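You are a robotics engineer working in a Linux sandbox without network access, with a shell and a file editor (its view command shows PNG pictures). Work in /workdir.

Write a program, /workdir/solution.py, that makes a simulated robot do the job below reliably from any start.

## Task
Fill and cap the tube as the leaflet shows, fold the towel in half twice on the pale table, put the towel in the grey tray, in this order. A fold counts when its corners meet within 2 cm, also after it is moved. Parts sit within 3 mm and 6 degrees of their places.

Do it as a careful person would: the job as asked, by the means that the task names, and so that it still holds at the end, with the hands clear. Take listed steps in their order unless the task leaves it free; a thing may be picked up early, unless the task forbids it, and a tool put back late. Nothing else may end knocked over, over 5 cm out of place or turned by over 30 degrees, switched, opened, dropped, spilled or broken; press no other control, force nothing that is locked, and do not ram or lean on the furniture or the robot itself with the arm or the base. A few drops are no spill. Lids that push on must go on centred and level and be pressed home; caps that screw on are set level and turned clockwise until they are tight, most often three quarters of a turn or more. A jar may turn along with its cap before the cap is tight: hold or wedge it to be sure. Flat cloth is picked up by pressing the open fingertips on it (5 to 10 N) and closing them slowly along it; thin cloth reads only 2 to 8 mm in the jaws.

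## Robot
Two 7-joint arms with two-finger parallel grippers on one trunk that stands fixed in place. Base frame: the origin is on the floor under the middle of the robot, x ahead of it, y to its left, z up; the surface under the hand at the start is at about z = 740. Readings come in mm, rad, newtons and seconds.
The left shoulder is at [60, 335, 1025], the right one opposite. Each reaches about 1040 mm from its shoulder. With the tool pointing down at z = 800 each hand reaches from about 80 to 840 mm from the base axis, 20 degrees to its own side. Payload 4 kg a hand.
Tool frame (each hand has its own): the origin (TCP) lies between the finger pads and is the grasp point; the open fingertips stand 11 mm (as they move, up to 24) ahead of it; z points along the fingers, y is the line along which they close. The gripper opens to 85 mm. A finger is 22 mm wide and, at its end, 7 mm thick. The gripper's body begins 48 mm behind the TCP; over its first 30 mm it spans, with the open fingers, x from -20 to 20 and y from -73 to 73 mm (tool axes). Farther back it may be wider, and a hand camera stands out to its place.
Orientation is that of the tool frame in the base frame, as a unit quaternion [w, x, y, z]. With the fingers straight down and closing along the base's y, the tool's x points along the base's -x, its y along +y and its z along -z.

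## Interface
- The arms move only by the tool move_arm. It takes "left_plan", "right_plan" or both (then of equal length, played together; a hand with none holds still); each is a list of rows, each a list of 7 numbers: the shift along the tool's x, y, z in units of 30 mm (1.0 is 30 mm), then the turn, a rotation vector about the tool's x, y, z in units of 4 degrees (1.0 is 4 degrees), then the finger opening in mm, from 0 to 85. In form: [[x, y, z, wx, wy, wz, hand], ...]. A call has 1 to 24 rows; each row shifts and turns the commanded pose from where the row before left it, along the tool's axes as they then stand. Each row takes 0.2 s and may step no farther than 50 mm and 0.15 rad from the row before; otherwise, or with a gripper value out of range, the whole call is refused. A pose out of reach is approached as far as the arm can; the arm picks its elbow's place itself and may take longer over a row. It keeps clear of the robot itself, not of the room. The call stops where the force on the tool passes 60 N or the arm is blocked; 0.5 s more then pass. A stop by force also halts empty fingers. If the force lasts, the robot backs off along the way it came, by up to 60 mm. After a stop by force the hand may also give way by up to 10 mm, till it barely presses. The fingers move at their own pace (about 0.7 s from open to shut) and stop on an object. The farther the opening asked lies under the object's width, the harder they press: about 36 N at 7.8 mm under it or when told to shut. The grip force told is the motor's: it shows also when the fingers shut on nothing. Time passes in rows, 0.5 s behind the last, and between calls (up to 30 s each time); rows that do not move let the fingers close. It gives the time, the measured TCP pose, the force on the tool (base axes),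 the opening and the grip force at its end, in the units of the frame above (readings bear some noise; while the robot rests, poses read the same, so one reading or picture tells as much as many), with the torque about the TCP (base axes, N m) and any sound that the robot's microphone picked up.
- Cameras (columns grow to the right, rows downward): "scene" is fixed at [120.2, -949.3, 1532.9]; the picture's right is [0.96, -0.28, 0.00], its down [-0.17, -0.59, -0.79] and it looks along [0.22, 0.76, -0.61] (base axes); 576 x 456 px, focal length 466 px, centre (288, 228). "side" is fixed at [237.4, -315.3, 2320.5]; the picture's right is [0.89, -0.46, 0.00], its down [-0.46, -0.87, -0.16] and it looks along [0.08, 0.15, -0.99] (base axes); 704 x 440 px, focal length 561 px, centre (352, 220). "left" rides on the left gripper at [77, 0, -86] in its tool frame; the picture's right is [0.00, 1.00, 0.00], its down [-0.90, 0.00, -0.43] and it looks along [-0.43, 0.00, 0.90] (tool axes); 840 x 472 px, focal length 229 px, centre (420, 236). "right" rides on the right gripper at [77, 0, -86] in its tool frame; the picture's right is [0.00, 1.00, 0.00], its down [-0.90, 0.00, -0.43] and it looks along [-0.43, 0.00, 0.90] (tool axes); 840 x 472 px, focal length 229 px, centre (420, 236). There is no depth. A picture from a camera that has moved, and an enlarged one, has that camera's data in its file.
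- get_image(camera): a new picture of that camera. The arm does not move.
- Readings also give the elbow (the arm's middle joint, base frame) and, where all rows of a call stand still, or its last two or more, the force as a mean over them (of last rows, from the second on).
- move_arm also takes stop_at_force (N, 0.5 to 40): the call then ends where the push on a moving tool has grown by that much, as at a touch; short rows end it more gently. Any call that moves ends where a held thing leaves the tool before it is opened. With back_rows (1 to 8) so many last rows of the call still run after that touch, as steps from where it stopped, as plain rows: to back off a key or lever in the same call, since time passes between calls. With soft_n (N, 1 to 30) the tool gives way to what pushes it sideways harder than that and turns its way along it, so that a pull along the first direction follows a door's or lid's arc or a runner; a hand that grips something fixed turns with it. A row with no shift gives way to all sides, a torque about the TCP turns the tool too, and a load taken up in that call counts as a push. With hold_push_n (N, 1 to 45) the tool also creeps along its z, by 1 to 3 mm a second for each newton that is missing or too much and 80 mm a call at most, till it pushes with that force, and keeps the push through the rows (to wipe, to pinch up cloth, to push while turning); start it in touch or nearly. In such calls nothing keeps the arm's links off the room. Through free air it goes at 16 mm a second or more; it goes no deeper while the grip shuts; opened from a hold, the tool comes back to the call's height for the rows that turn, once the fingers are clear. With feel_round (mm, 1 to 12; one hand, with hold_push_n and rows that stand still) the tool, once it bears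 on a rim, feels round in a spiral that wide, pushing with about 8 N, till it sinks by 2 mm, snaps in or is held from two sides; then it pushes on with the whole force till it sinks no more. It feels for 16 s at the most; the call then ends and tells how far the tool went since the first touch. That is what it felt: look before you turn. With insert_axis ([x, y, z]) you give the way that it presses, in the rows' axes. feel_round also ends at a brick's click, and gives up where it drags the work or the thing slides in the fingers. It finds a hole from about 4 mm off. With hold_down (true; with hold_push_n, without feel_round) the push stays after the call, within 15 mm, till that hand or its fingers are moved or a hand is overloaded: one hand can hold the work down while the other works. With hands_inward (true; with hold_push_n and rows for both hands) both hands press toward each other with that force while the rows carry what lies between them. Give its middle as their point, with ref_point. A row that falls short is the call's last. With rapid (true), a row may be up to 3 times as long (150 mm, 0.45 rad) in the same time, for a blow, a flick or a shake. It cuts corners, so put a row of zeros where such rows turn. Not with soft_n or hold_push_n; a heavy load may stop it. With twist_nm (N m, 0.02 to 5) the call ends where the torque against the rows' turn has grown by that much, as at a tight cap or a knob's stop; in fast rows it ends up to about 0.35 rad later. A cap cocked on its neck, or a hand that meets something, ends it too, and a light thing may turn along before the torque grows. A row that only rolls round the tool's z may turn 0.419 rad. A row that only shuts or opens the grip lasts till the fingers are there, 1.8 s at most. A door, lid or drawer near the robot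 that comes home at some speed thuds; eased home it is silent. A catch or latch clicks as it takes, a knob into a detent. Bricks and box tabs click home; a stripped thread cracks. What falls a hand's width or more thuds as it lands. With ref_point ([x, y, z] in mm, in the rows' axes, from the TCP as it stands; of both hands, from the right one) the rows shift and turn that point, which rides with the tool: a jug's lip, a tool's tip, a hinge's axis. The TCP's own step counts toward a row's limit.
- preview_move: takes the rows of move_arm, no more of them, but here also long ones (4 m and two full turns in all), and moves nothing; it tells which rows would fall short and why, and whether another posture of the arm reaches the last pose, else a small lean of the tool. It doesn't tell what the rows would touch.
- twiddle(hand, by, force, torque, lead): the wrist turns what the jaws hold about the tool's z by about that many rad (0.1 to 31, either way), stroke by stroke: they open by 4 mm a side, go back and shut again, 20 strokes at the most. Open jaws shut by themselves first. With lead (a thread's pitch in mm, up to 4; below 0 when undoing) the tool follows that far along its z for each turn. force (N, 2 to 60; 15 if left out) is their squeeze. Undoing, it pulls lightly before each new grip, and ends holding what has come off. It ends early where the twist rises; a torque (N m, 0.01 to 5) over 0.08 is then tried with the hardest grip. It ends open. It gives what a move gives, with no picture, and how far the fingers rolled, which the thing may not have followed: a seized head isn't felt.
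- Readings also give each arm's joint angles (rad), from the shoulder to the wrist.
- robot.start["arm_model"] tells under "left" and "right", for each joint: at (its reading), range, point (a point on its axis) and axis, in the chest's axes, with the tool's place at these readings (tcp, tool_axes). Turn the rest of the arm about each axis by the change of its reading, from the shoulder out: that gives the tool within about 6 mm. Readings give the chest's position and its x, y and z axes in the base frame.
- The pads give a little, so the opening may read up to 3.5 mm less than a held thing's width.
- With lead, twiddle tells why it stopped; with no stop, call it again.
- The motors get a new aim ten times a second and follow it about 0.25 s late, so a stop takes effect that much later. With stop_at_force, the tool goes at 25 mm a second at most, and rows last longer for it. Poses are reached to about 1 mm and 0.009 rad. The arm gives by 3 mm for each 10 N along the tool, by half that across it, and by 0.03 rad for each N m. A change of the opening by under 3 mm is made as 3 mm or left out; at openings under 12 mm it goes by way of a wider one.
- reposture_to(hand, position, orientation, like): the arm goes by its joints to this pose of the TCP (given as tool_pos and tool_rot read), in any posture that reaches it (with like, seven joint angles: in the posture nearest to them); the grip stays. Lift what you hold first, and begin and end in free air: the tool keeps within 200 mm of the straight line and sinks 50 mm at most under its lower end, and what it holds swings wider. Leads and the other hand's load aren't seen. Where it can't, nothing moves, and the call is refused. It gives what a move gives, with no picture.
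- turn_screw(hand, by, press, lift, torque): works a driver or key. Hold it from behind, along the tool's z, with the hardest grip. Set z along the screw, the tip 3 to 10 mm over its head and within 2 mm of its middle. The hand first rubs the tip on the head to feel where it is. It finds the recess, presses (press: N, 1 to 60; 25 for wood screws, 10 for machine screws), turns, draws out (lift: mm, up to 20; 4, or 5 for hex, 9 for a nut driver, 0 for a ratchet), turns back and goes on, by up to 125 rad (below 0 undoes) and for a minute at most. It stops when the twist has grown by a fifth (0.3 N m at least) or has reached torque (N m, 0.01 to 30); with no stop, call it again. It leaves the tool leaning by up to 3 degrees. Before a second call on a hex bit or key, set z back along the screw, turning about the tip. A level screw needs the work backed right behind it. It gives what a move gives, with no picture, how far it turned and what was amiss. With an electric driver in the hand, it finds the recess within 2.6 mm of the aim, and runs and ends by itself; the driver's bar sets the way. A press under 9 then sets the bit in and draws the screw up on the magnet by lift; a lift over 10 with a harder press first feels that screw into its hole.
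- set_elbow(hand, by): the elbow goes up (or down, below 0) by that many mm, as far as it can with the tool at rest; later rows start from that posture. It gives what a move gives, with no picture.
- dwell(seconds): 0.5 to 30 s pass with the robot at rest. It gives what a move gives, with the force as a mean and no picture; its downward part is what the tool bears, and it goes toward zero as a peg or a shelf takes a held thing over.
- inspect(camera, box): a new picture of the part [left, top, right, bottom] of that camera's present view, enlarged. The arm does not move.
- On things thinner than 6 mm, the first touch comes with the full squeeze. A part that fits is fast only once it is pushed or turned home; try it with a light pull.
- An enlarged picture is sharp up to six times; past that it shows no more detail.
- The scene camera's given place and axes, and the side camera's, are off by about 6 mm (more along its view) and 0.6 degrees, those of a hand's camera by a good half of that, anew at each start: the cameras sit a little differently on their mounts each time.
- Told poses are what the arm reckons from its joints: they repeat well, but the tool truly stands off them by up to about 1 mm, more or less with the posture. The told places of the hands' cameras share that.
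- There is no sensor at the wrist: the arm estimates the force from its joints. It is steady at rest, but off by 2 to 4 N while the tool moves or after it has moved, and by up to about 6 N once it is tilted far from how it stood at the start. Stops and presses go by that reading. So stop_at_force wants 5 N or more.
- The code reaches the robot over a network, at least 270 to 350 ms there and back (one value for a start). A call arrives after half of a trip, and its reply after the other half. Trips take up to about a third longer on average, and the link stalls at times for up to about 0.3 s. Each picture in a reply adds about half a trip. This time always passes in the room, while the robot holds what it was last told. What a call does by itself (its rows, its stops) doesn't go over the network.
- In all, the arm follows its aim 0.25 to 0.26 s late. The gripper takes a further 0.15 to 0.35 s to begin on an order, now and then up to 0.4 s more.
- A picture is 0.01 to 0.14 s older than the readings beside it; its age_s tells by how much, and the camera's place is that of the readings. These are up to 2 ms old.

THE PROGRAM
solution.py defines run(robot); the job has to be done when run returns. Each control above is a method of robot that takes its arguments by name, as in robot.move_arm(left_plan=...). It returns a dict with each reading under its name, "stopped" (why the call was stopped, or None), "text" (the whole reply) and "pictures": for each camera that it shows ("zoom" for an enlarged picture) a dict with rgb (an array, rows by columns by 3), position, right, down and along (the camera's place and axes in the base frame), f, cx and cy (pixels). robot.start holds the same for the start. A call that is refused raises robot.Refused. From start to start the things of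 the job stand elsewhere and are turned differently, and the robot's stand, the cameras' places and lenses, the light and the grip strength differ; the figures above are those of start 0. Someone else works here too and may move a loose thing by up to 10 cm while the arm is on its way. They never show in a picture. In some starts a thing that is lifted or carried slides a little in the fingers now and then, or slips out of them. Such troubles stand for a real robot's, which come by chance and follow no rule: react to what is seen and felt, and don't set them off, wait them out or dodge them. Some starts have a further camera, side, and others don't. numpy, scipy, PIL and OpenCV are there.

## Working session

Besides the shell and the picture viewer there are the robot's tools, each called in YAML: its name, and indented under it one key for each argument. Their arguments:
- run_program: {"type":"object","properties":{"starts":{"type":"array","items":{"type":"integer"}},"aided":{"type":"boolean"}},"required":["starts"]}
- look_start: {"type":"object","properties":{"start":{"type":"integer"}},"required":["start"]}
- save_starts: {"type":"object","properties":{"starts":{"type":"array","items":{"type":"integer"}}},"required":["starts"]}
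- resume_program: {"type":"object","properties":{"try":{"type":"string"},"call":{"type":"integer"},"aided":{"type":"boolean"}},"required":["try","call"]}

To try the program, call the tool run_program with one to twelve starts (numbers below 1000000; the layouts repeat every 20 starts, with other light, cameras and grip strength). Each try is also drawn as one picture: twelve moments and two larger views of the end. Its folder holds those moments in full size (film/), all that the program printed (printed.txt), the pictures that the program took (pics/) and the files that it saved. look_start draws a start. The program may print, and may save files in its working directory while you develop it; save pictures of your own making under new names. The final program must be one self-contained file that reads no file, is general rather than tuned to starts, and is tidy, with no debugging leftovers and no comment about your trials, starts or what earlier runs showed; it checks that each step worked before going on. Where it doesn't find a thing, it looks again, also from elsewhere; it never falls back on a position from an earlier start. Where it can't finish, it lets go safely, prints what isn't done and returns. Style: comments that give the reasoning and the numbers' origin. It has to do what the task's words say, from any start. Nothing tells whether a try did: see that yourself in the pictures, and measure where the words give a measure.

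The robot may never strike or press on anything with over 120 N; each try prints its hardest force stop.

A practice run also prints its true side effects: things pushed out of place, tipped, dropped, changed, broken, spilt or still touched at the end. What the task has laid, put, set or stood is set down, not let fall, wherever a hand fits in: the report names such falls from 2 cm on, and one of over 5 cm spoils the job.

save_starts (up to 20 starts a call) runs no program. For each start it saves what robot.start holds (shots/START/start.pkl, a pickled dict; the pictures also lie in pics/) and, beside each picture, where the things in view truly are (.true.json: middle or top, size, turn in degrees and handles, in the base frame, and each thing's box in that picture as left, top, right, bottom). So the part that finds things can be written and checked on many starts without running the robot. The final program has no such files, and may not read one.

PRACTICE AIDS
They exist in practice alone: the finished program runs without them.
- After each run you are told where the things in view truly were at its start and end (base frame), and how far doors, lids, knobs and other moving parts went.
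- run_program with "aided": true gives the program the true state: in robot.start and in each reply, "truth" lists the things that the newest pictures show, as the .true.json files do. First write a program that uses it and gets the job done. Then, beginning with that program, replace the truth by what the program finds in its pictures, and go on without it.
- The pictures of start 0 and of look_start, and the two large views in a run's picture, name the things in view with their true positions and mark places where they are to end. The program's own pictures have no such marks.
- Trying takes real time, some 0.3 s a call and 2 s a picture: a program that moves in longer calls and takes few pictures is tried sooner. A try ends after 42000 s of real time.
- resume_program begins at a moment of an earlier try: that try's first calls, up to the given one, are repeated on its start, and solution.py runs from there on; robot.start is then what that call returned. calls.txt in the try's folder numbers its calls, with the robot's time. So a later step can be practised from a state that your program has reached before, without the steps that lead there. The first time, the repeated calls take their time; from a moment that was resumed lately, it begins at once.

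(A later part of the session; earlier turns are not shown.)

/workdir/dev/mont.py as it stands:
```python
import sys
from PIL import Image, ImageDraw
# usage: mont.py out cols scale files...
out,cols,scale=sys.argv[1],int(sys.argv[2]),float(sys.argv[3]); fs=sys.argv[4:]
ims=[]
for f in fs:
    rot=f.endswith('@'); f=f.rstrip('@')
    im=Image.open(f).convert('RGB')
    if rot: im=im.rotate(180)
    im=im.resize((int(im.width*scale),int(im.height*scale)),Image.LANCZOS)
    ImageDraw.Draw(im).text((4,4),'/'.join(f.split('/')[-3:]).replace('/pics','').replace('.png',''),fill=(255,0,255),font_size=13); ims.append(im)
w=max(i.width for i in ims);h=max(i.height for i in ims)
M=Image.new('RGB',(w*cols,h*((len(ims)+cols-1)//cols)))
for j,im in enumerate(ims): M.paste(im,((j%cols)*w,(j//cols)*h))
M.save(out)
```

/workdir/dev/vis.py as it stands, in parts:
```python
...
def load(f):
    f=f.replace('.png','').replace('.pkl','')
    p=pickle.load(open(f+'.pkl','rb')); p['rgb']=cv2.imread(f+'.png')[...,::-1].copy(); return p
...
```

View /workdir/runs/009_start0/film.png

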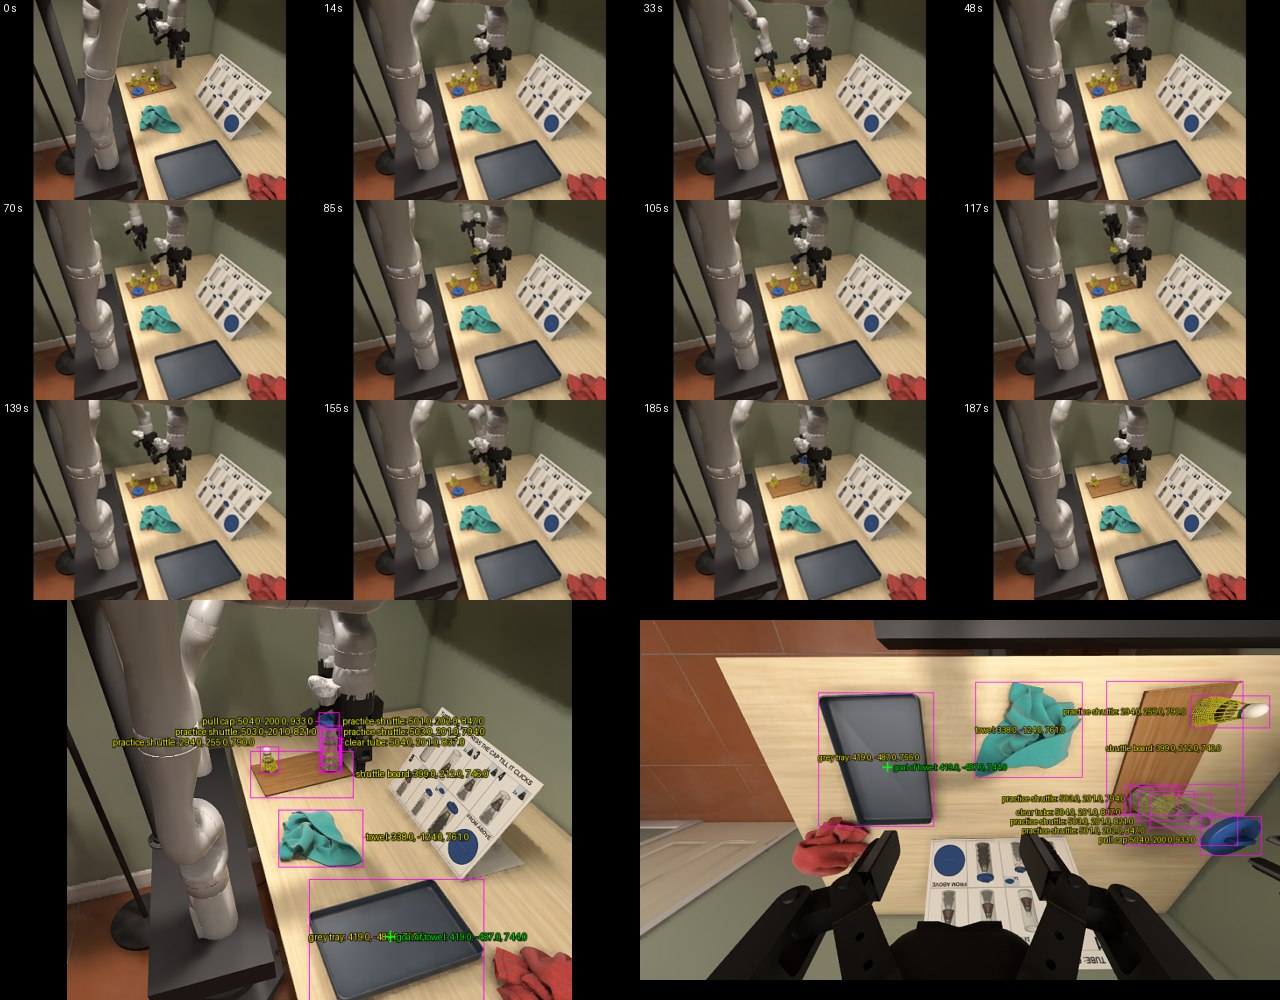

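```bash
cd /workdir; python3 - <<'E'
import pickle,numpy as np,sys
sys.path.insert(0,'dev'); from kin import *
print(np.round(AM['left']['range'],2)); print(np.round(AM['left']['point'])); print(np.round(AM['left']['axis'],2), AM['left']['tcp'])
for s in (0,2,4,16):
    L=pickle.load(open(f'runs/009_start{s}/log.pkl','rb'))
    for i,(n,kw,r) in enumerate(L,1):
        if n!='move_arm': continue
        extra=[l for l in r['text'].split('\n') if not l.startswith(('left_','right_','chest','time_s','left joints','right joints'))]
        if extra and 'changed by as much' not in extra[0] or 'hold_push_n' in kw:
            P,_=fk('left',r['left_joint angles'])
            print(s,i,r['left_tool_pos'],np.round(r['left_joint angles'],2),'d',np.linalg.norm(P[5]-P[1]).round(),r['left_force'],[e[:230] for e in extra],[(t['centre'],t['tilt']) for t in r['truth'] if t['name']=='pull cap'] if 'hold_push_n' in kw else '')
E
```

```text
[[-3.05  3.05]
 [-2.2   2.2 ]
 [-3.05  3.05]
 [ 0.03  2.53]
 [-3.05  3.05]
 [-2.04  2.04]
 [-3.05  3.05]]
[[  60.  330. -128.]
 [  60.  335.    0.]
 [ 106.  341.  205.]
 [ 148.  335.  411.]
 [ 329.  231.  402.]
 [ 422.  181.  396.]
 [ 422.  182.  229.]]
[[ 0.    0.   -1.  ]
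 [ 0.01  1.    0.  ]
 [ 0.22 -0.    0.98]
 [ 0.47  0.88 -0.1 ]
 [ 0.88 -0.47 -0.05]
 [ 0.47  0.88  0.  ]
 [ 0.    0.   -1.  ]] [422.5, 182.2, 86.6]
0 17 [294.3, 254.6, 856.1] [-1.82 -0.36 -1.78  2.52 -0.86  0.53 -2.15] d 241.0 [-0.5, 0.8, -0.2] ['left hand out of reach, approached as far as the arm can: row 3 (row 3: joint 4 at its end (1 is at the shoulder); short by 20.0 mm and 0.0 rad)'] 
0 91 [503.9, 199.9, 965.9] [-0.13  0.51 -0.62  1.56  0.3   1.16  0.93] d 526.0 [0.7, 1.3, 13.5] [] [([503.0, 200.0, 938.0], 4)]
0 92 [505.2, 201.3, 963.7] [-0.13  0.51 -0.62  1.56  0.3   1.16  0.93] d 525.0 [-2.5, 4.0, 29.5] [] [([505.0, 201.0, 936.0], 7)]
0 93 [505.4, 200.6, 959.6] [-0.12  0.52 -0.61  1.57  0.32  1.15  0.92] d 523.0 [-4.6, 5.5, 42.1] [] [([505.0, 201.0, 936.0], 7)]
2 17 [300.5, 276.7, 853.0] [-0.52  0.22 -0.74  2.53  0.3   0.3  -3.07] d 240.0 [1.2, -1.1, 0.8] ['left hand out of reach, approached as far as the arm can: row 3 (row 3: joint 4, 7 at its end (1 is at the shoulder); short by 17.0 mm and 0.0 rad)'] 
2 88 [492.9, 159.0, 970.4] [-0.05  0.52 -0.66  1.53  0.33  1.2   0.94] d 533.0 [-0.3, -0.6, 2.2] ['stopped in row 3 (left hand): the held thing left the tool; the commanded pose is now the measured one'] 
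2 89 [493.9, 158.2, 969.5] [-0.05  0.52 -0.66  1.54  0.34  1.19  0.93] d 531.0 [-1.6, 0.0, 15.7] [] [([495.0, 157.0, 932.0], 0)]
2 90 [494.3, 158.2, 968.4] [-0.04  0.52 -0.66  1.54  0.34  1.18  0.93] d 530.0 [-3.5, 0.8, 29.7] ['heard: snap'] [([496.0, 157.0, 931.0], 0)]
2 91 [495.0, 157.0, 968.2] [-0.04  0.52 -0.65  1.55  0.34  1.17  0.93] d 529.0 [-4.1, 2.2, 43.7] [] [([496.0, 156.0, 931.0], 0)]
4 16 [295.9, 332.7, 854.8] [-0.82  0.2  -0.72  2.53  0.04  0.34 -2.42] d 241.0 [-0.7, 1.0, 0.0] ['left hand out of reach, approached as far as the arm can: row 3 (row 3: joint 4 at its end (1 is at the shoulder); short by 19.0 mm and 0.0 rad)'] 
4 88 [510.3, 171.7, 967.8] [-0.17  0.6  -0.85  1.5   0.48  1.24  2.19] d 540.0 [-0.6, 0.6, 14.7] [] [([509.0, 172.0, 940.0], 1)]
4 89 [511.1, 169.3, 965.6] [-0.16  0.6  -0.85  1.51  0.49  1.23  2.18] d 538.0 [-3.1, 1.7, 29.5] [] [([510.0, 171.0, 939.0], 8)]
4 90 [511.4, 167.7, 962.3] [-0.16  0.6  -0.84  1.52  0.49  1.21  2.17] d 536.0 [-5.2, -0.4, 44.1] [] [([511.0, 169.0, 937.0], 14)]
16 18 [309.5, 275.0, 838.1] [ 2.53 -0.29  2.39  2.55  0.42  0.26 -3.  ] d 242.0 [-0.6, -2.5, 0.7] ['left hand out of reach, approached as far as the arm can: row 1 (row 1: joint 4 at its end (1 is at the shoulder); short by 40.0 mm and 0.017 rad)'] 
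16 20 [309.5, 275.0, 838.0] [ 2.53 -0.29  2.39  2.55  0.42  0.26 -3.  ] d 242.0 [-0.6, -2.7, 0.6] ['left hand out of reach, approached as far as the arm can: row 1 (row 1: joint 4 at its end (1 is at the shoulder); short by 6.0 mm and 0.122 rad)'] 
16 21 [309.5, 275.0, 838.0] [ 2.53 -0.29  2.39  2.55  0.42  0.26 -3.  ] d 242.0 [-0.6, -2.6, 0.7] ['left hand out of reach, approached as far as the arm can: row 1 (row 1: joint 4 at its end (1 is at the shoulder); short by 7.0 mm and 0.122 rad)'] 
16 23 [309.5, 275.0, 838.0] [ 2.53 -0.29  2.39  2.55  0.42  0.26 -3.  ] d 242.0 [-0.6, -2.6, 0.7] ['left hand out of reach, approached as far as the arm can: row 1 (row 1: joint 4 at its end (1 is at the shoulder); short by 5.0 mm and 0.122 rad)'] 
16 24 [309.5, 275.0, 838.0] [ 2.53 -0.29  2.39  2.55  0.42  0.26 -3.  ] d 242.0 [-0.6, -2.6, 0.6] ['left hand out of reach, approached as far as the arm can: row 1 (row 1: joint 4 at its end (1 is at the shoulder); short by 6.0 mm and 0.122 rad)'] 
16 25 [309.5, 275.0, 838.0] [ 2.53 -0.29  2.39  2.55  0.42  0.26 -3.  ] d 242.0 [-0.7, -2.6, 0.7] ['left hand out of reach, approached as far as the arm can: row 1 (row 1: joint 4 at its end (1 is at the shoulder); short by 5.0 mm and 0.105 rad)'] 
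16 26 [309.5, 275.0, 838.0] [ 2.53 -0.29  2.39  2.55  0.42  0.26 -3.  ] d 242.0 [-0.7, -2.5, 0.8] ['left hand out of reach, approached as far as the arm can: row 1 (row 1: joint 4 at its end (1 is at the shoulder); short by 5.0 mm and 0.105 rad)'] 
16 27 [309.5, 275.0, 838.0] [ 2.53 -0.29  2.39  2.55  0.42  0.26 -3.  ] d 242.0 [-0.5, -2.6, 0.7] ['left hand out of reach, approached as far as the arm can: row 1 (row 1: joint 4 at its end (1 is at the shoulder); short by 5.0 mm and 0.105 rad)'] 
16 30 [309.5, 275.0, 838.0] [ 2.53 -0.29  2.39  2.55  0.42  0.26 -3.  ] d 242.0 [-0.5, -2.6, 0.5] ['left hand out of reach, approached as far as the arm can: row 1 (row 1: joint 4 at its end (1 is at the shoulder); short by 6.0 mm and 0.122 rad)'] 
16 31 [309.5, 275.0, 838.0] [ 2.53 -0.29  2.39  2.55  0.42  0.26 -3.  ] d 242.0 [-0.6, -2.5, 0.6] ['left hand out of reach, approached as far as the arm can: row 1 (row 1: joint 4 at its end (1 is at the shoulder); short by 6.0 mm and 0.122 rad)'] 
16 91 [504.2, 126.9, 968.4] [ 2.85 -0.84  1.8   1.5   0.82  1.45  0.77] d 546.0 [-0.3, -2.6, 15.2] [] [([503.0, 127.0, 940.0], 1)]
16 92 [505.6, 126.2, 967.1] [ 2.85 -0.84  1.79  1.5   0.82  1.44  0.77] d 546.0 [1.0, -2.0, 28.6] [] [([504.0, 126.0, 939.0], 4)]
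16 93 [508.4, 125.7, 961.6] [ 2.85 -0.85  1.8   1.51  0.83  1.42  0.76] d 544.0 [4.7, 0.0, 44.1] [] [([506.0, 125.0, 936.0], 17)]
```

```bash
cd /workdir
ls runs/009_start0/*.png | head -60 | xargs -n1 basename | tr '\n' ' '; python3 dev/mont.py view/a.png 2 1 runs/009_start0/00[2468]_*left.png runs/009_start0/009_*left.png runs/009_start0/011_*left.png runs/009_start1/00[68]_*left.png
```

```text
002_survey_left.png 004_survey_left.png 006_survey_left.png 008_rim_left.png 009_rim_left.png 011_rim_left.png 016_hover_left.png 020_held_left.png 024_over_left.png 027_touch_left.png 030_after_left.png 035_hover_left.png 039_held_left.png 042_over_left.png 045_touch_left.png 048_after_left.png 052_hover_left.png 056_held_left.png 059_over_left.png 062_touch_left.png 065_after_left.png 068_hover_left.png 072_held_left.png 074_over_left.png 077_touch_left.png 080_after_left.png 083_cap_left.png 087_capheld_left.png 089_capover_left.png 096_end_left.png 097_end_scene.png film.png 
```

View /workdir/view/a.png

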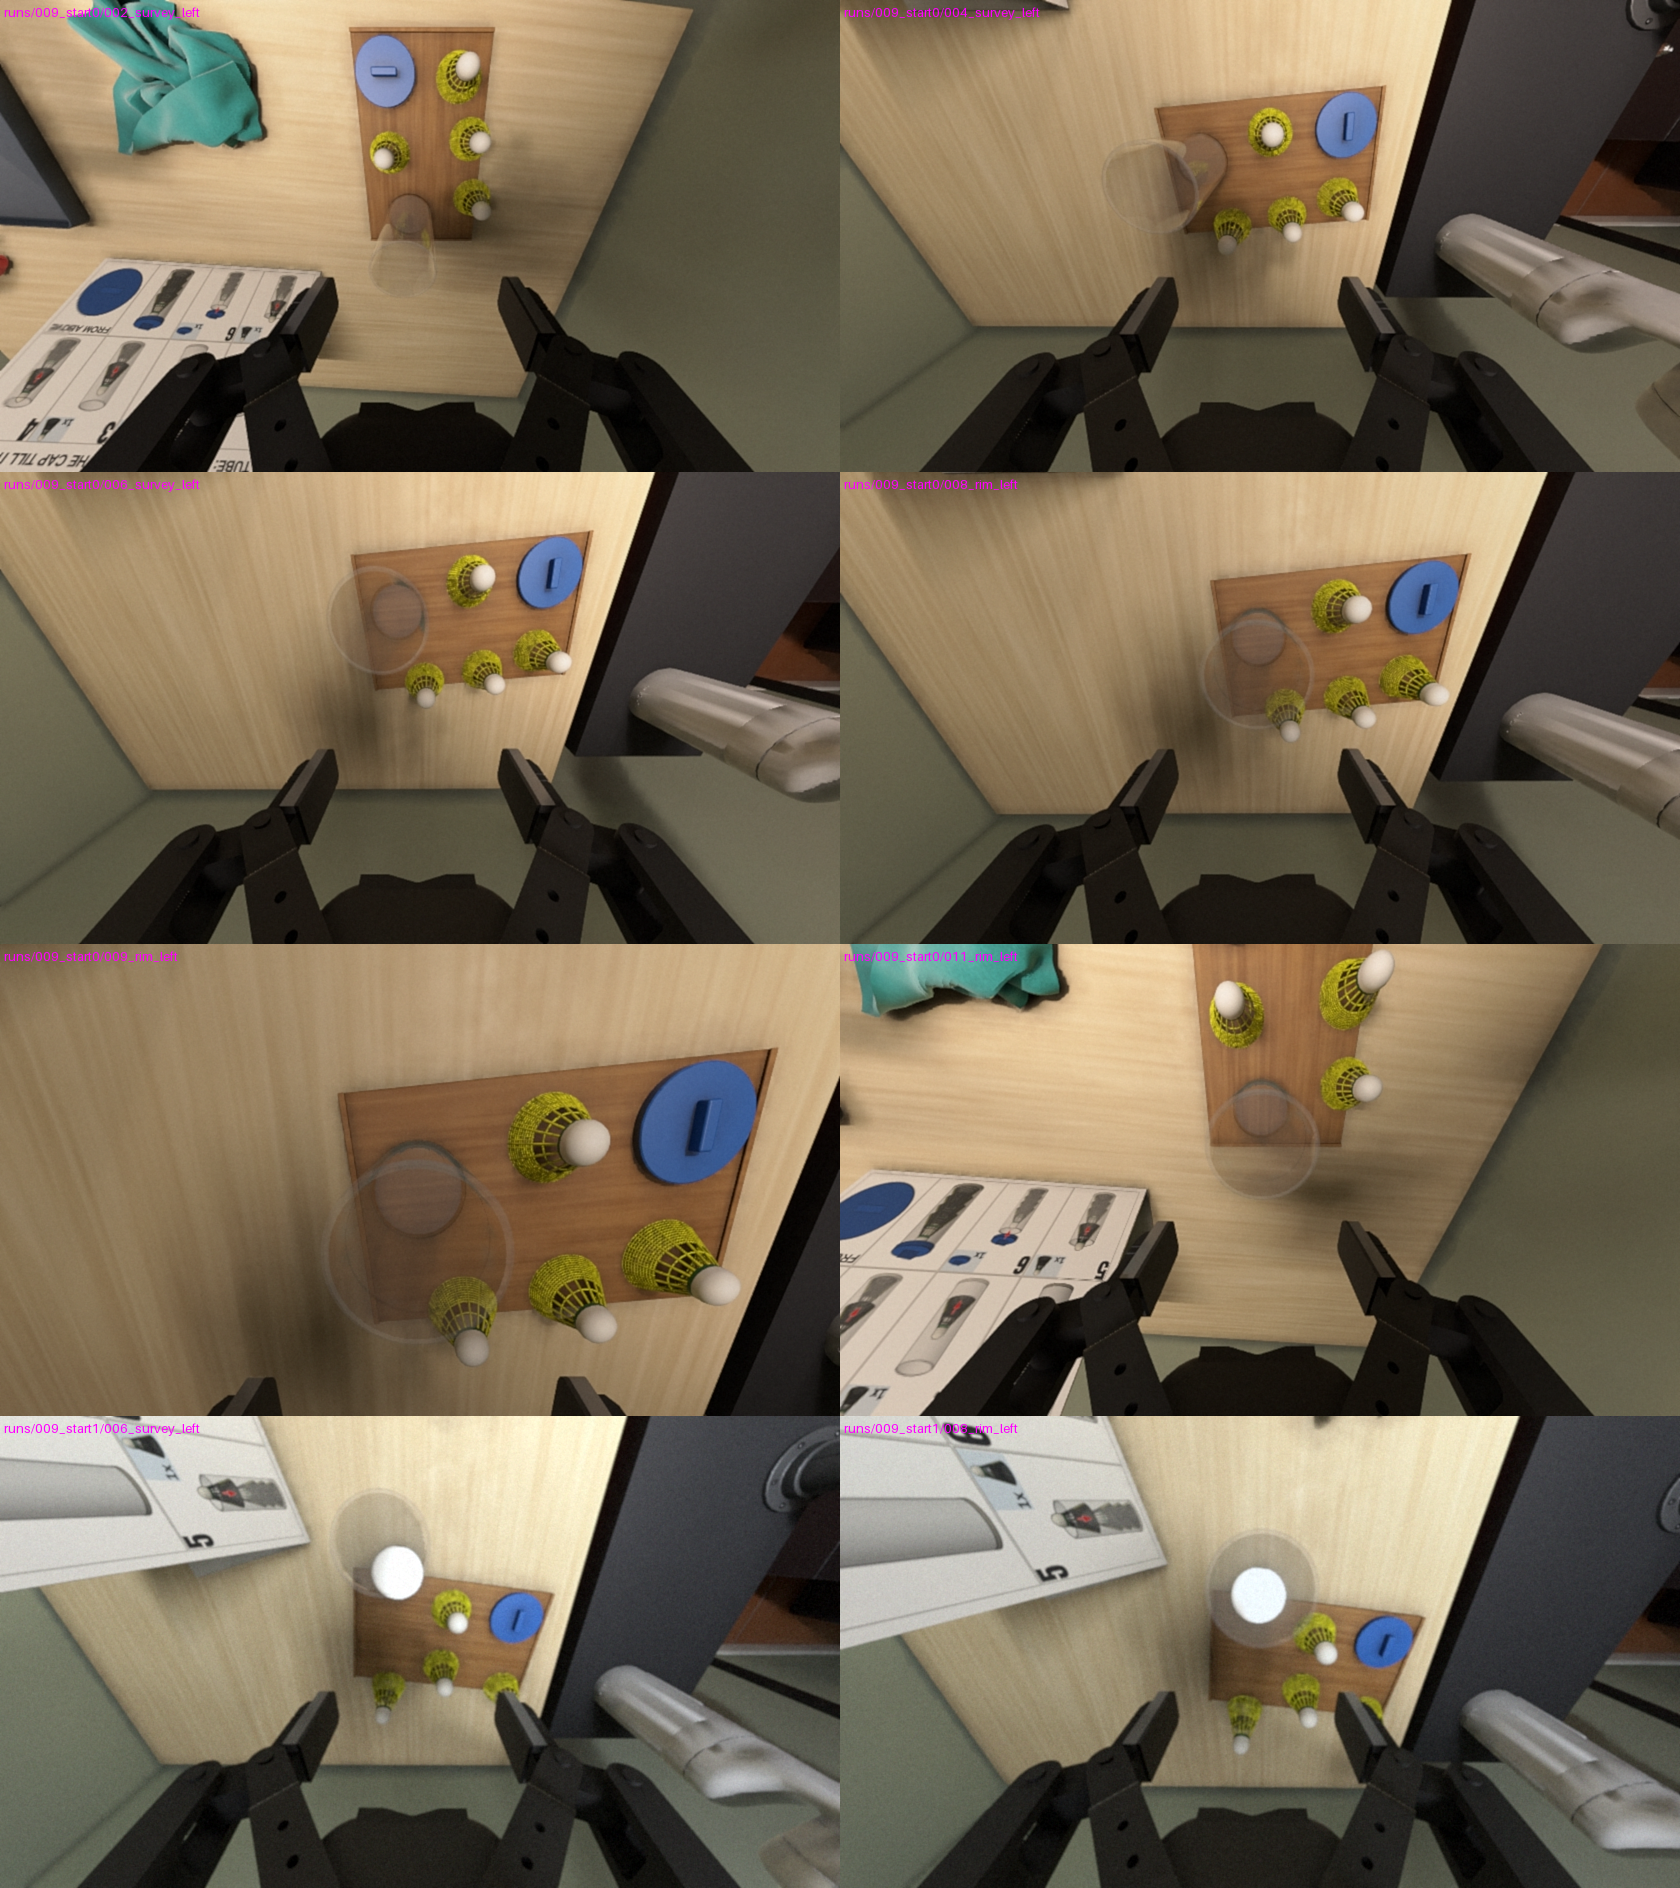

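```bash
cd /workdir; python3 - <<'E'
import sys;sys.path.insert(0,'dev');from vis import *
o=[]
fs=['009_start0/004_survey','009_start0/008_rim','009_start1/008_rim','009_start14/008_rim','009_start2/008_rim','009_start4/008_rim','009_start16/008_rim','009_start0/035_hover','009_start0/042_over','009_start0/065_after','009_start0/080_after','009_start0/089_capover']
for f in fs:
    p=load('runs/'+f+'_left'); x=cv2.GaussianBlur(p['rgb'].astype(np.float32),(0,0),.8)+8
    c=np.log(x[...,2]/x[...,0]); c=np.clip((c+1.0)*255/1.1,0,255).astype(np.uint8)
    o.append(np.vstack([p['rgb'][40:340,250:560],cv2.cvtColor(c,cv2.COLOR_GRAY2RGB)[40:340,250:560]]))
cv2.imwrite('view/a.png',np.vstack([np.hstack(o[:6]),np.hstack(o[6:])])[...,::-1])
E
```

```text
(no output)
```

View /workdir/view/a.png

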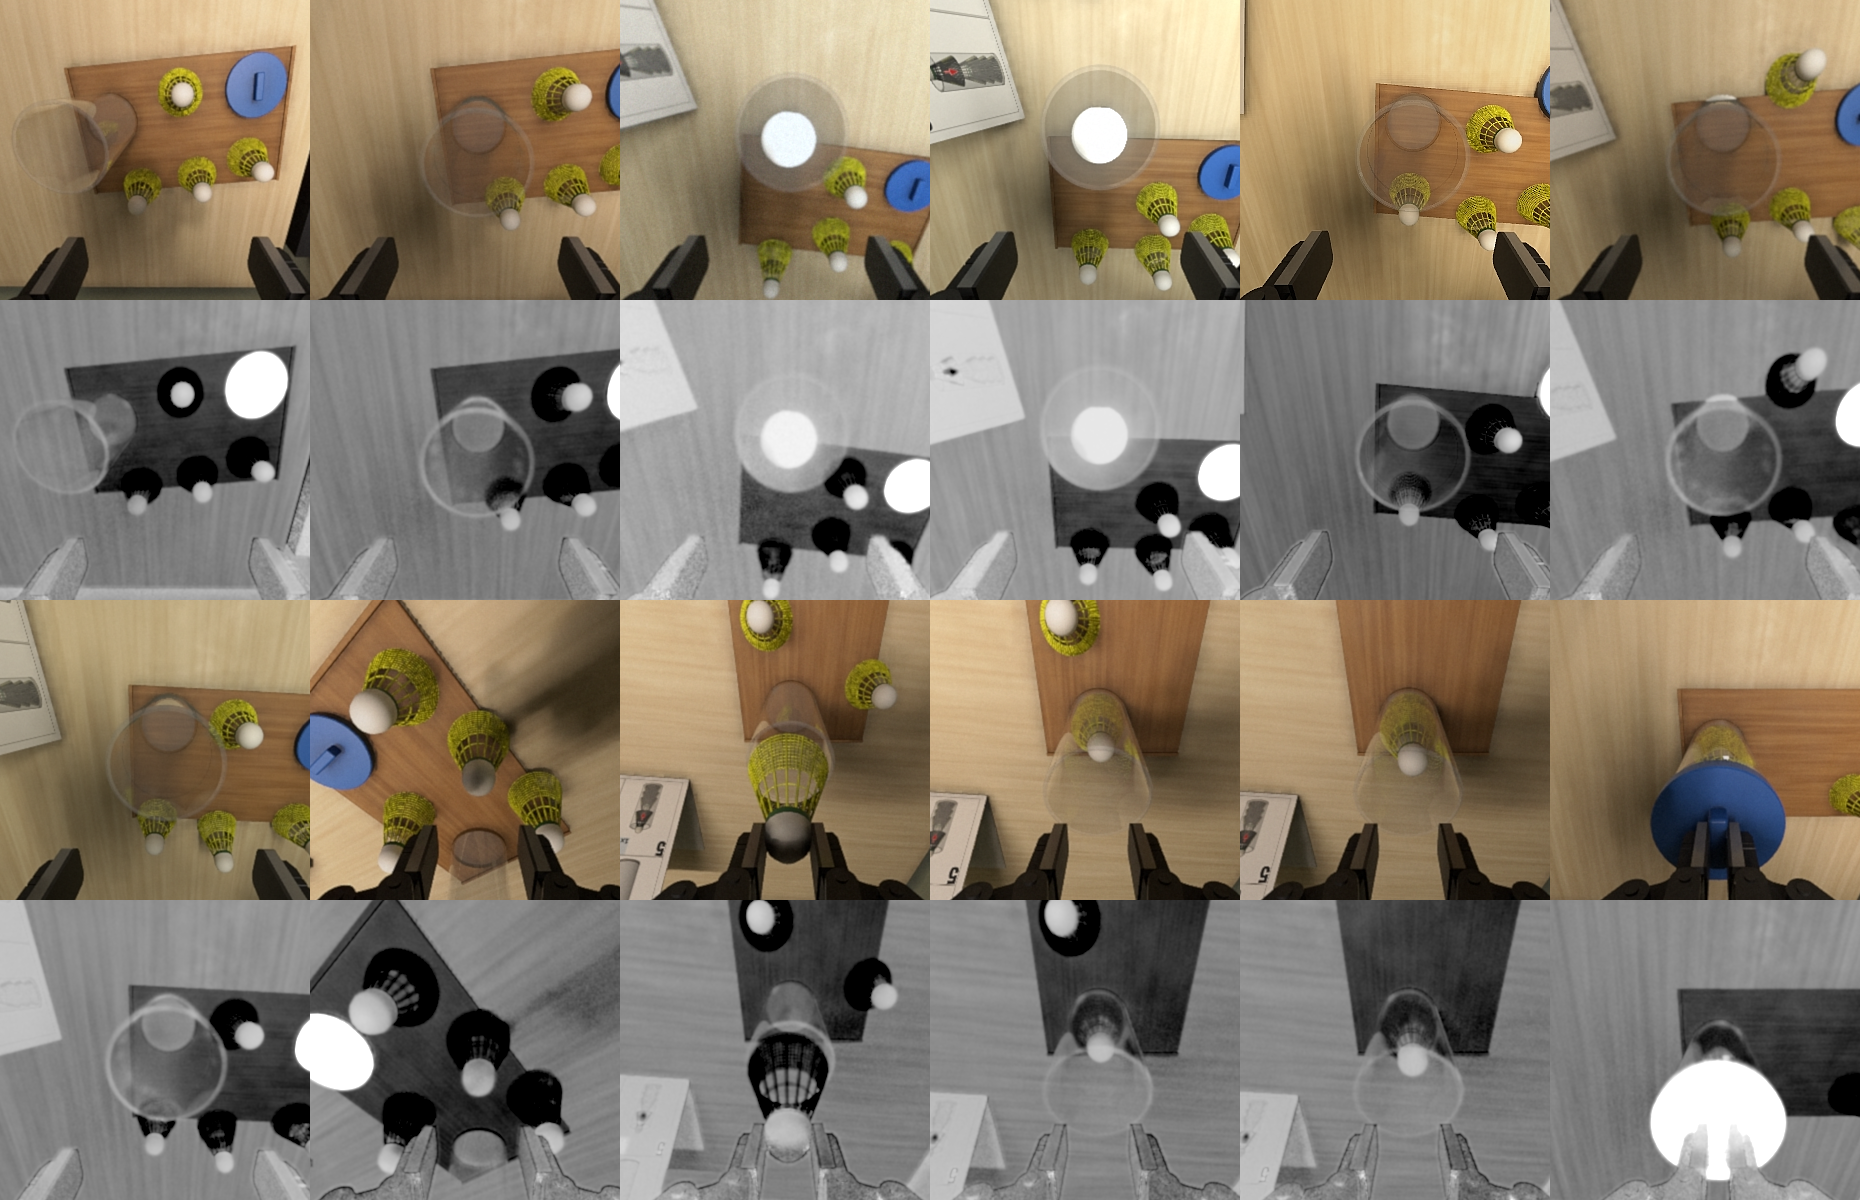

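```bash
cd /workdir; python3 - <<'E'
import pickle,numpy as np
for s in (0,2,4):
    L=pickle.load(open(f'runs/009_start{s}/log.pkl','rb')); last=None
    for i,(n,kw,r) in enumerate(L,1):
        t=[(t['name'][-4:],[int(x) for x in t['centre']],t['tilt'],[int(x) for x in t['size']][:0]) for t in r.get('truth',[]) if t['name']=='clear tube' or t['name']=='practice shuttle' and abs(t['centre'][0]-505)<20 and abs(t['centre'][1]-180)<35 and t['centre'][2]<900]
        t=[(a,b,c) for a,b,c,d in t]
        if t!=last and n=='move_arm': print(s,i,r['left_tool_pos'],r['left_grip_width'],t); last=t
E
python3 dev/mont.py view/a.png 3 1 runs/009_start[024]/09?_end_scene.png
```

```text
0 1 [438.2, 213.3, 1050.1] 85.2 [('tube', [503, 201, 837], 0)]
0 43 [502.7, 201.3, 945.0] 26.0 [('tube', [503, 201, 837], 0), ('ttle', [501, 201, 898], 0)]
0 44 [503.3, 201.6, 912.0] 26.0 [('tube', [503, 201, 838], 0), ('ttle', [502, 202, 865], 0)]
0 46 [503.8, 201.2, 913.0] 34.8 [('tube', [502, 201, 838], 0), ('ttle', [502, 202, 794], 0)]
0 47 [502.2, 202.2, 983.6] 34.8 [('tube', [503, 201, 837], 0), ('ttle', [502, 202, 794], 0)]
0 61 [502.8, 200.2, 911.3] 24.4 [('tube', [503, 201, 838], 0), ('ttle', [502, 202, 794], 0), ('ttle', [503, 201, 866], 0)]
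0 63 [503.2, 200.7, 912.9] 34.0 [('tube', [502, 201, 838], 0), ('ttle', [501, 202, 794], 0), ('ttle', [501, 202, 821], 5)]
0 64 [502.6, 201.6, 983.4] 34.4 [('tube', [502, 201, 837], 0), ('ttle', [501, 202, 794], 0), ('ttle', [501, 202, 821], 5)]
0 75 [502.7, 200.9, 945.2] 24.8 [('tube', [502, 201, 837], 0), ('ttle', [501, 202, 794], 0), ('ttle', [501, 202, 821], 5), ('ttle', [502, 201, 899], 0)]
0 76 [503.8, 200.6, 910.9] 24.8 [('tube', [503, 201, 837], 0), ('ttle', [501, 202, 794], 0), ('ttle', [501, 202, 821], 5), ('ttle', [503, 201, 865], 0)]
0 78 [504.6, 201.1, 912.6] 33.5 [('tube', [502, 202, 838], 0), ('ttle', [501, 202, 794], 0), ('ttle', [502, 202, 821], 5), ('ttle', [500, 203, 847], 3)]
0 79 [501.8, 201.4, 983.8] 33.5 [('tube', [502, 201, 837], 0), ('ttle', [501, 202, 794], 0), ('ttle', [502, 202, 821], 5), ('ttle', [500, 203, 847], 3)]
0 90 [503.6, 201.4, 968.6] 10.0 [('tube', [503, 202, 837], 0), ('ttle', [502, 202, 794], 0), ('ttle', [502, 202, 821], 5), ('ttle', [500, 203, 847], 3)]
0 91 [503.9, 199.9, 965.9] 10.0 [('tube', [502, 200, 838], 1), ('ttle', [501, 201, 795], 1), ('ttle', [502, 201, 821], 5), ('ttle', [500, 202, 847], 2)]
0 92 [505.2, 201.3, 963.7] 10.4 [('tube', [503, 200, 838], 1), ('ttle', [502, 201, 795], 1), ('ttle', [502, 201, 821], 5), ('ttle', [500, 202, 847], 2)]
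0 93 [505.4, 200.6, 959.6] 10.8 [('tube', [503, 200, 837], 0), ('ttle', [502, 201, 794], 0), ('ttle', [502, 201, 820], 5), ('ttle', [501, 202, 847], 3)]
0 94 [505.5, 200.9, 960.9] 40.0 [('tube', [504, 201, 837], 0), ('ttle', [503, 201, 794], 0), ('ttle', [503, 201, 821], 5), ('ttle', [501, 202, 847], 3)]
2 1 [433.8, 216.9, 1049.5] 85.2 [('tube', [493, 159, 837], 0)]
2 25 [493.6, 159.6, 910.0] 20.4 [('tube', [493, 159, 838], 0)]
2 27 [494.4, 159.1, 912.5] 34.0 [('tube', [493, 158, 837], 0)]
2 28 [492.2, 160.2, 982.5] 34.4 [('tube', [494, 158, 837], 0)]
2 42 [494.2, 158.9, 910.5] 24.4 [('tube', [494, 158, 837], 0), ('ttle', [493, 158, 865], 0)]
2 44 [494.7, 158.6, 912.4] 34.0 [('tube', [494, 158, 837], 0), ('ttle', [493, 159, 794], 0)]
2 58 [493.1, 159.0, 944.6] 25.2 [('tube', [494, 158, 837], 0), ('ttle', [493, 159, 794], 0), ('ttle', [492, 159, 899], 1)]
2 59 [493.9, 158.3, 910.8] 25.2 [('tube', [494, 158, 838], 0), ('ttle', [493, 158, 794], 0), ('ttle', [494, 158, 865], 2)]
2 61 [493.6, 158.8, 912.6] 34.0 [('tube', [494, 158, 837], 0), ('ttle', [492, 158, 794], 0), ('ttle', [492, 158, 821], 3)]
2 74 [492.6, 158.5, 911.1] 26.0 [('tube', [494, 158, 837], 0), ('ttle', [492, 158, 794], 0), ('ttle', [492, 158, 821], 3), ('ttle', [492, 159, 866], 1)]
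2 76 [493.0, 158.5, 912.5] 34.4 [('tube', [493, 158, 837], 0), ('ttle', [493, 158, 794], 0), ('ttle', [493, 158, 821], 4), ('ttle', [492, 157, 847], 4)]
2 86 [493.1, 158.9, 984.6] 10.0 [('tube', [499, 158, 839], 3), ('ttle', [496, 158, 796], 3), ('ttle', [498, 158, 823], 3), ('ttle', [498, 157, 849], 2)]
2 88 [492.9, 159.0, 970.4] 0.0 [('tube', [494, 157, 837], 0), ('ttle', [494, 157, 794], 0), ('ttle', [494, 157, 821], 4), ('ttle', [492, 155, 847], 4)]
2 89 [493.9, 158.2, 969.5] 0.0 [('tube', [495, 157, 837], 0), ('ttle', [494, 157, 794], 0), ('ttle', [494, 157, 821], 4), ('ttle', [493, 155, 847], 4)]
2 90 [494.3, 158.2, 968.4] 0.0 [('tube', [495, 157, 837], 0), ('ttle', [494, 157, 794], 0), ('ttle', [494, 157, 820], 4), ('ttle', [493, 155, 847], 4)]
2 91 [495.0, 157.0, 968.2] 0.0 [('tube', [496, 156, 837], 0), ('ttle', [495, 156, 794], 0), ('ttle', [495, 156, 820], 4), ('ttle', [494, 154, 847], 4)]
2 92 [496.1, 157.9, 970.2] 40.0 [('tube', [486, 157, 841], 6), ('ttle', [490, 156, 798], 6), ('ttle', [487, 156, 824], 9)]
2 93 [491.1, 159.9, 983.8] 40.0 [('tube', [500, 156, 839], 3), ('ttle', [497, 156, 796], 3), ('ttle', [499, 156, 822], 4), ('ttle', [499, 154, 849], 3)]
4 1 [455.9, 229.2, 1049.9] 85.0 [('tube', [510, 173, 837], 0)]
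4 24 [510.4, 173.4, 910.6] 20.3 [('tube', [510, 173, 838], 0)]
4 26 [510.9, 173.1, 912.9] 33.6 [('tube', [510, 173, 837], 0)]
4 40 [509.9, 172.7, 945.0] 24.1 [('tube', [510, 173, 837], 0), ('ttle', [511, 173, 899], 0)]
4 41 [511.0, 172.9, 911.1] 24.1 [('tube', [510, 173, 837], 0), ('ttle', [512, 173, 865], 0)]
4 43 [511.0, 173.0, 912.9] 33.6 [('tube', [510, 173, 837], 0), ('ttle', [512, 173, 794], 0)]
4 57 [509.8, 173.7, 944.1] 25.2 [('tube', [510, 173, 837], 0), ('ttle', [512, 173, 794], 0), ('ttle', [509, 174, 898], 0)]
4 58 [510.6, 172.1, 911.7] 25.2 [('tube', [510, 173, 837], 0), ('ttle', [512, 173, 794], 0), ('ttle', [510, 172, 865], 0)]
4 60 [510.6, 172.3, 913.0] 33.9 [('tube', [510, 173, 837], 0), ('ttle', [512, 173, 794], 0), ('ttle', [512, 173, 821], 1)]
4 72 [509.6, 172.5, 945.8] 25.5 [('tube', [513, 185, 838], 0), ('ttle', [513, 184, 794], 0), ('ttle', [513, 184, 821], 1), ('ttle', [510, 178, 899], 15)]
4 73 [510.2, 172.1, 946.1] 25.5 [('tube', [513, 185, 838], 0), ('ttle', [513, 184, 795], 0), ('ttle', [513, 184, 821], 1), ('ttle', [511, 178, 899], 14)]
4 75 [509.6, 172.6, 945.8] 34.3 [('tube', [512, 183, 838], 1), ('ttle', [511, 182, 795], 1), ('ttle', [511, 181, 821], 4), ('ttle', [511, 179, 848], 8)]
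4 76 [510.1, 173.4, 985.2] 34.3 [('tube', [512, 185, 837], 0), ('ttle', [511, 183, 794], 0), ('ttle', [511, 183, 821], 2), ('ttle', [511, 181, 847], 7)]
4 83 [321.0, 158.1, 1000.3] 10.1 [('tube', [512, 185, 837], 0), ('ttle', [511, 183, 794], 0), ('ttle', [511, 183, 821], 3), ('ttle', [511, 181, 847], 7)]
4 88 [510.3, 171.7, 967.8] 10.1 [('tube', [512, 184, 837], 0), ('ttle', [512, 183, 794], 0), ('ttle', [512, 183, 821], 3), ('ttle', [512, 181, 847], 7)]
4 89 [511.1, 169.3, 965.6] 10.8 [('tube', [513, 184, 837], 0), ('ttle', [512, 183, 794], 0), ('ttle', [512, 183, 821], 3), ('ttle', [513, 181, 847], 7)]
4 90 [511.4, 167.7, 962.3] 12.2 [('tube', [514, 185, 837], 0), ('ttle', [513, 183, 794], 0), ('ttle', [513, 183, 821], 3), ('ttle', [514, 181, 847], 7)]
4 91 [513.0, 168.3, 966.0] 39.9 [('tube', [517, 183, 837], 0), ('ttle', [516, 180, 794], 0), ('ttle', [516, 181, 821], 3), ('ttle', [516, 179, 847], 8)]
```

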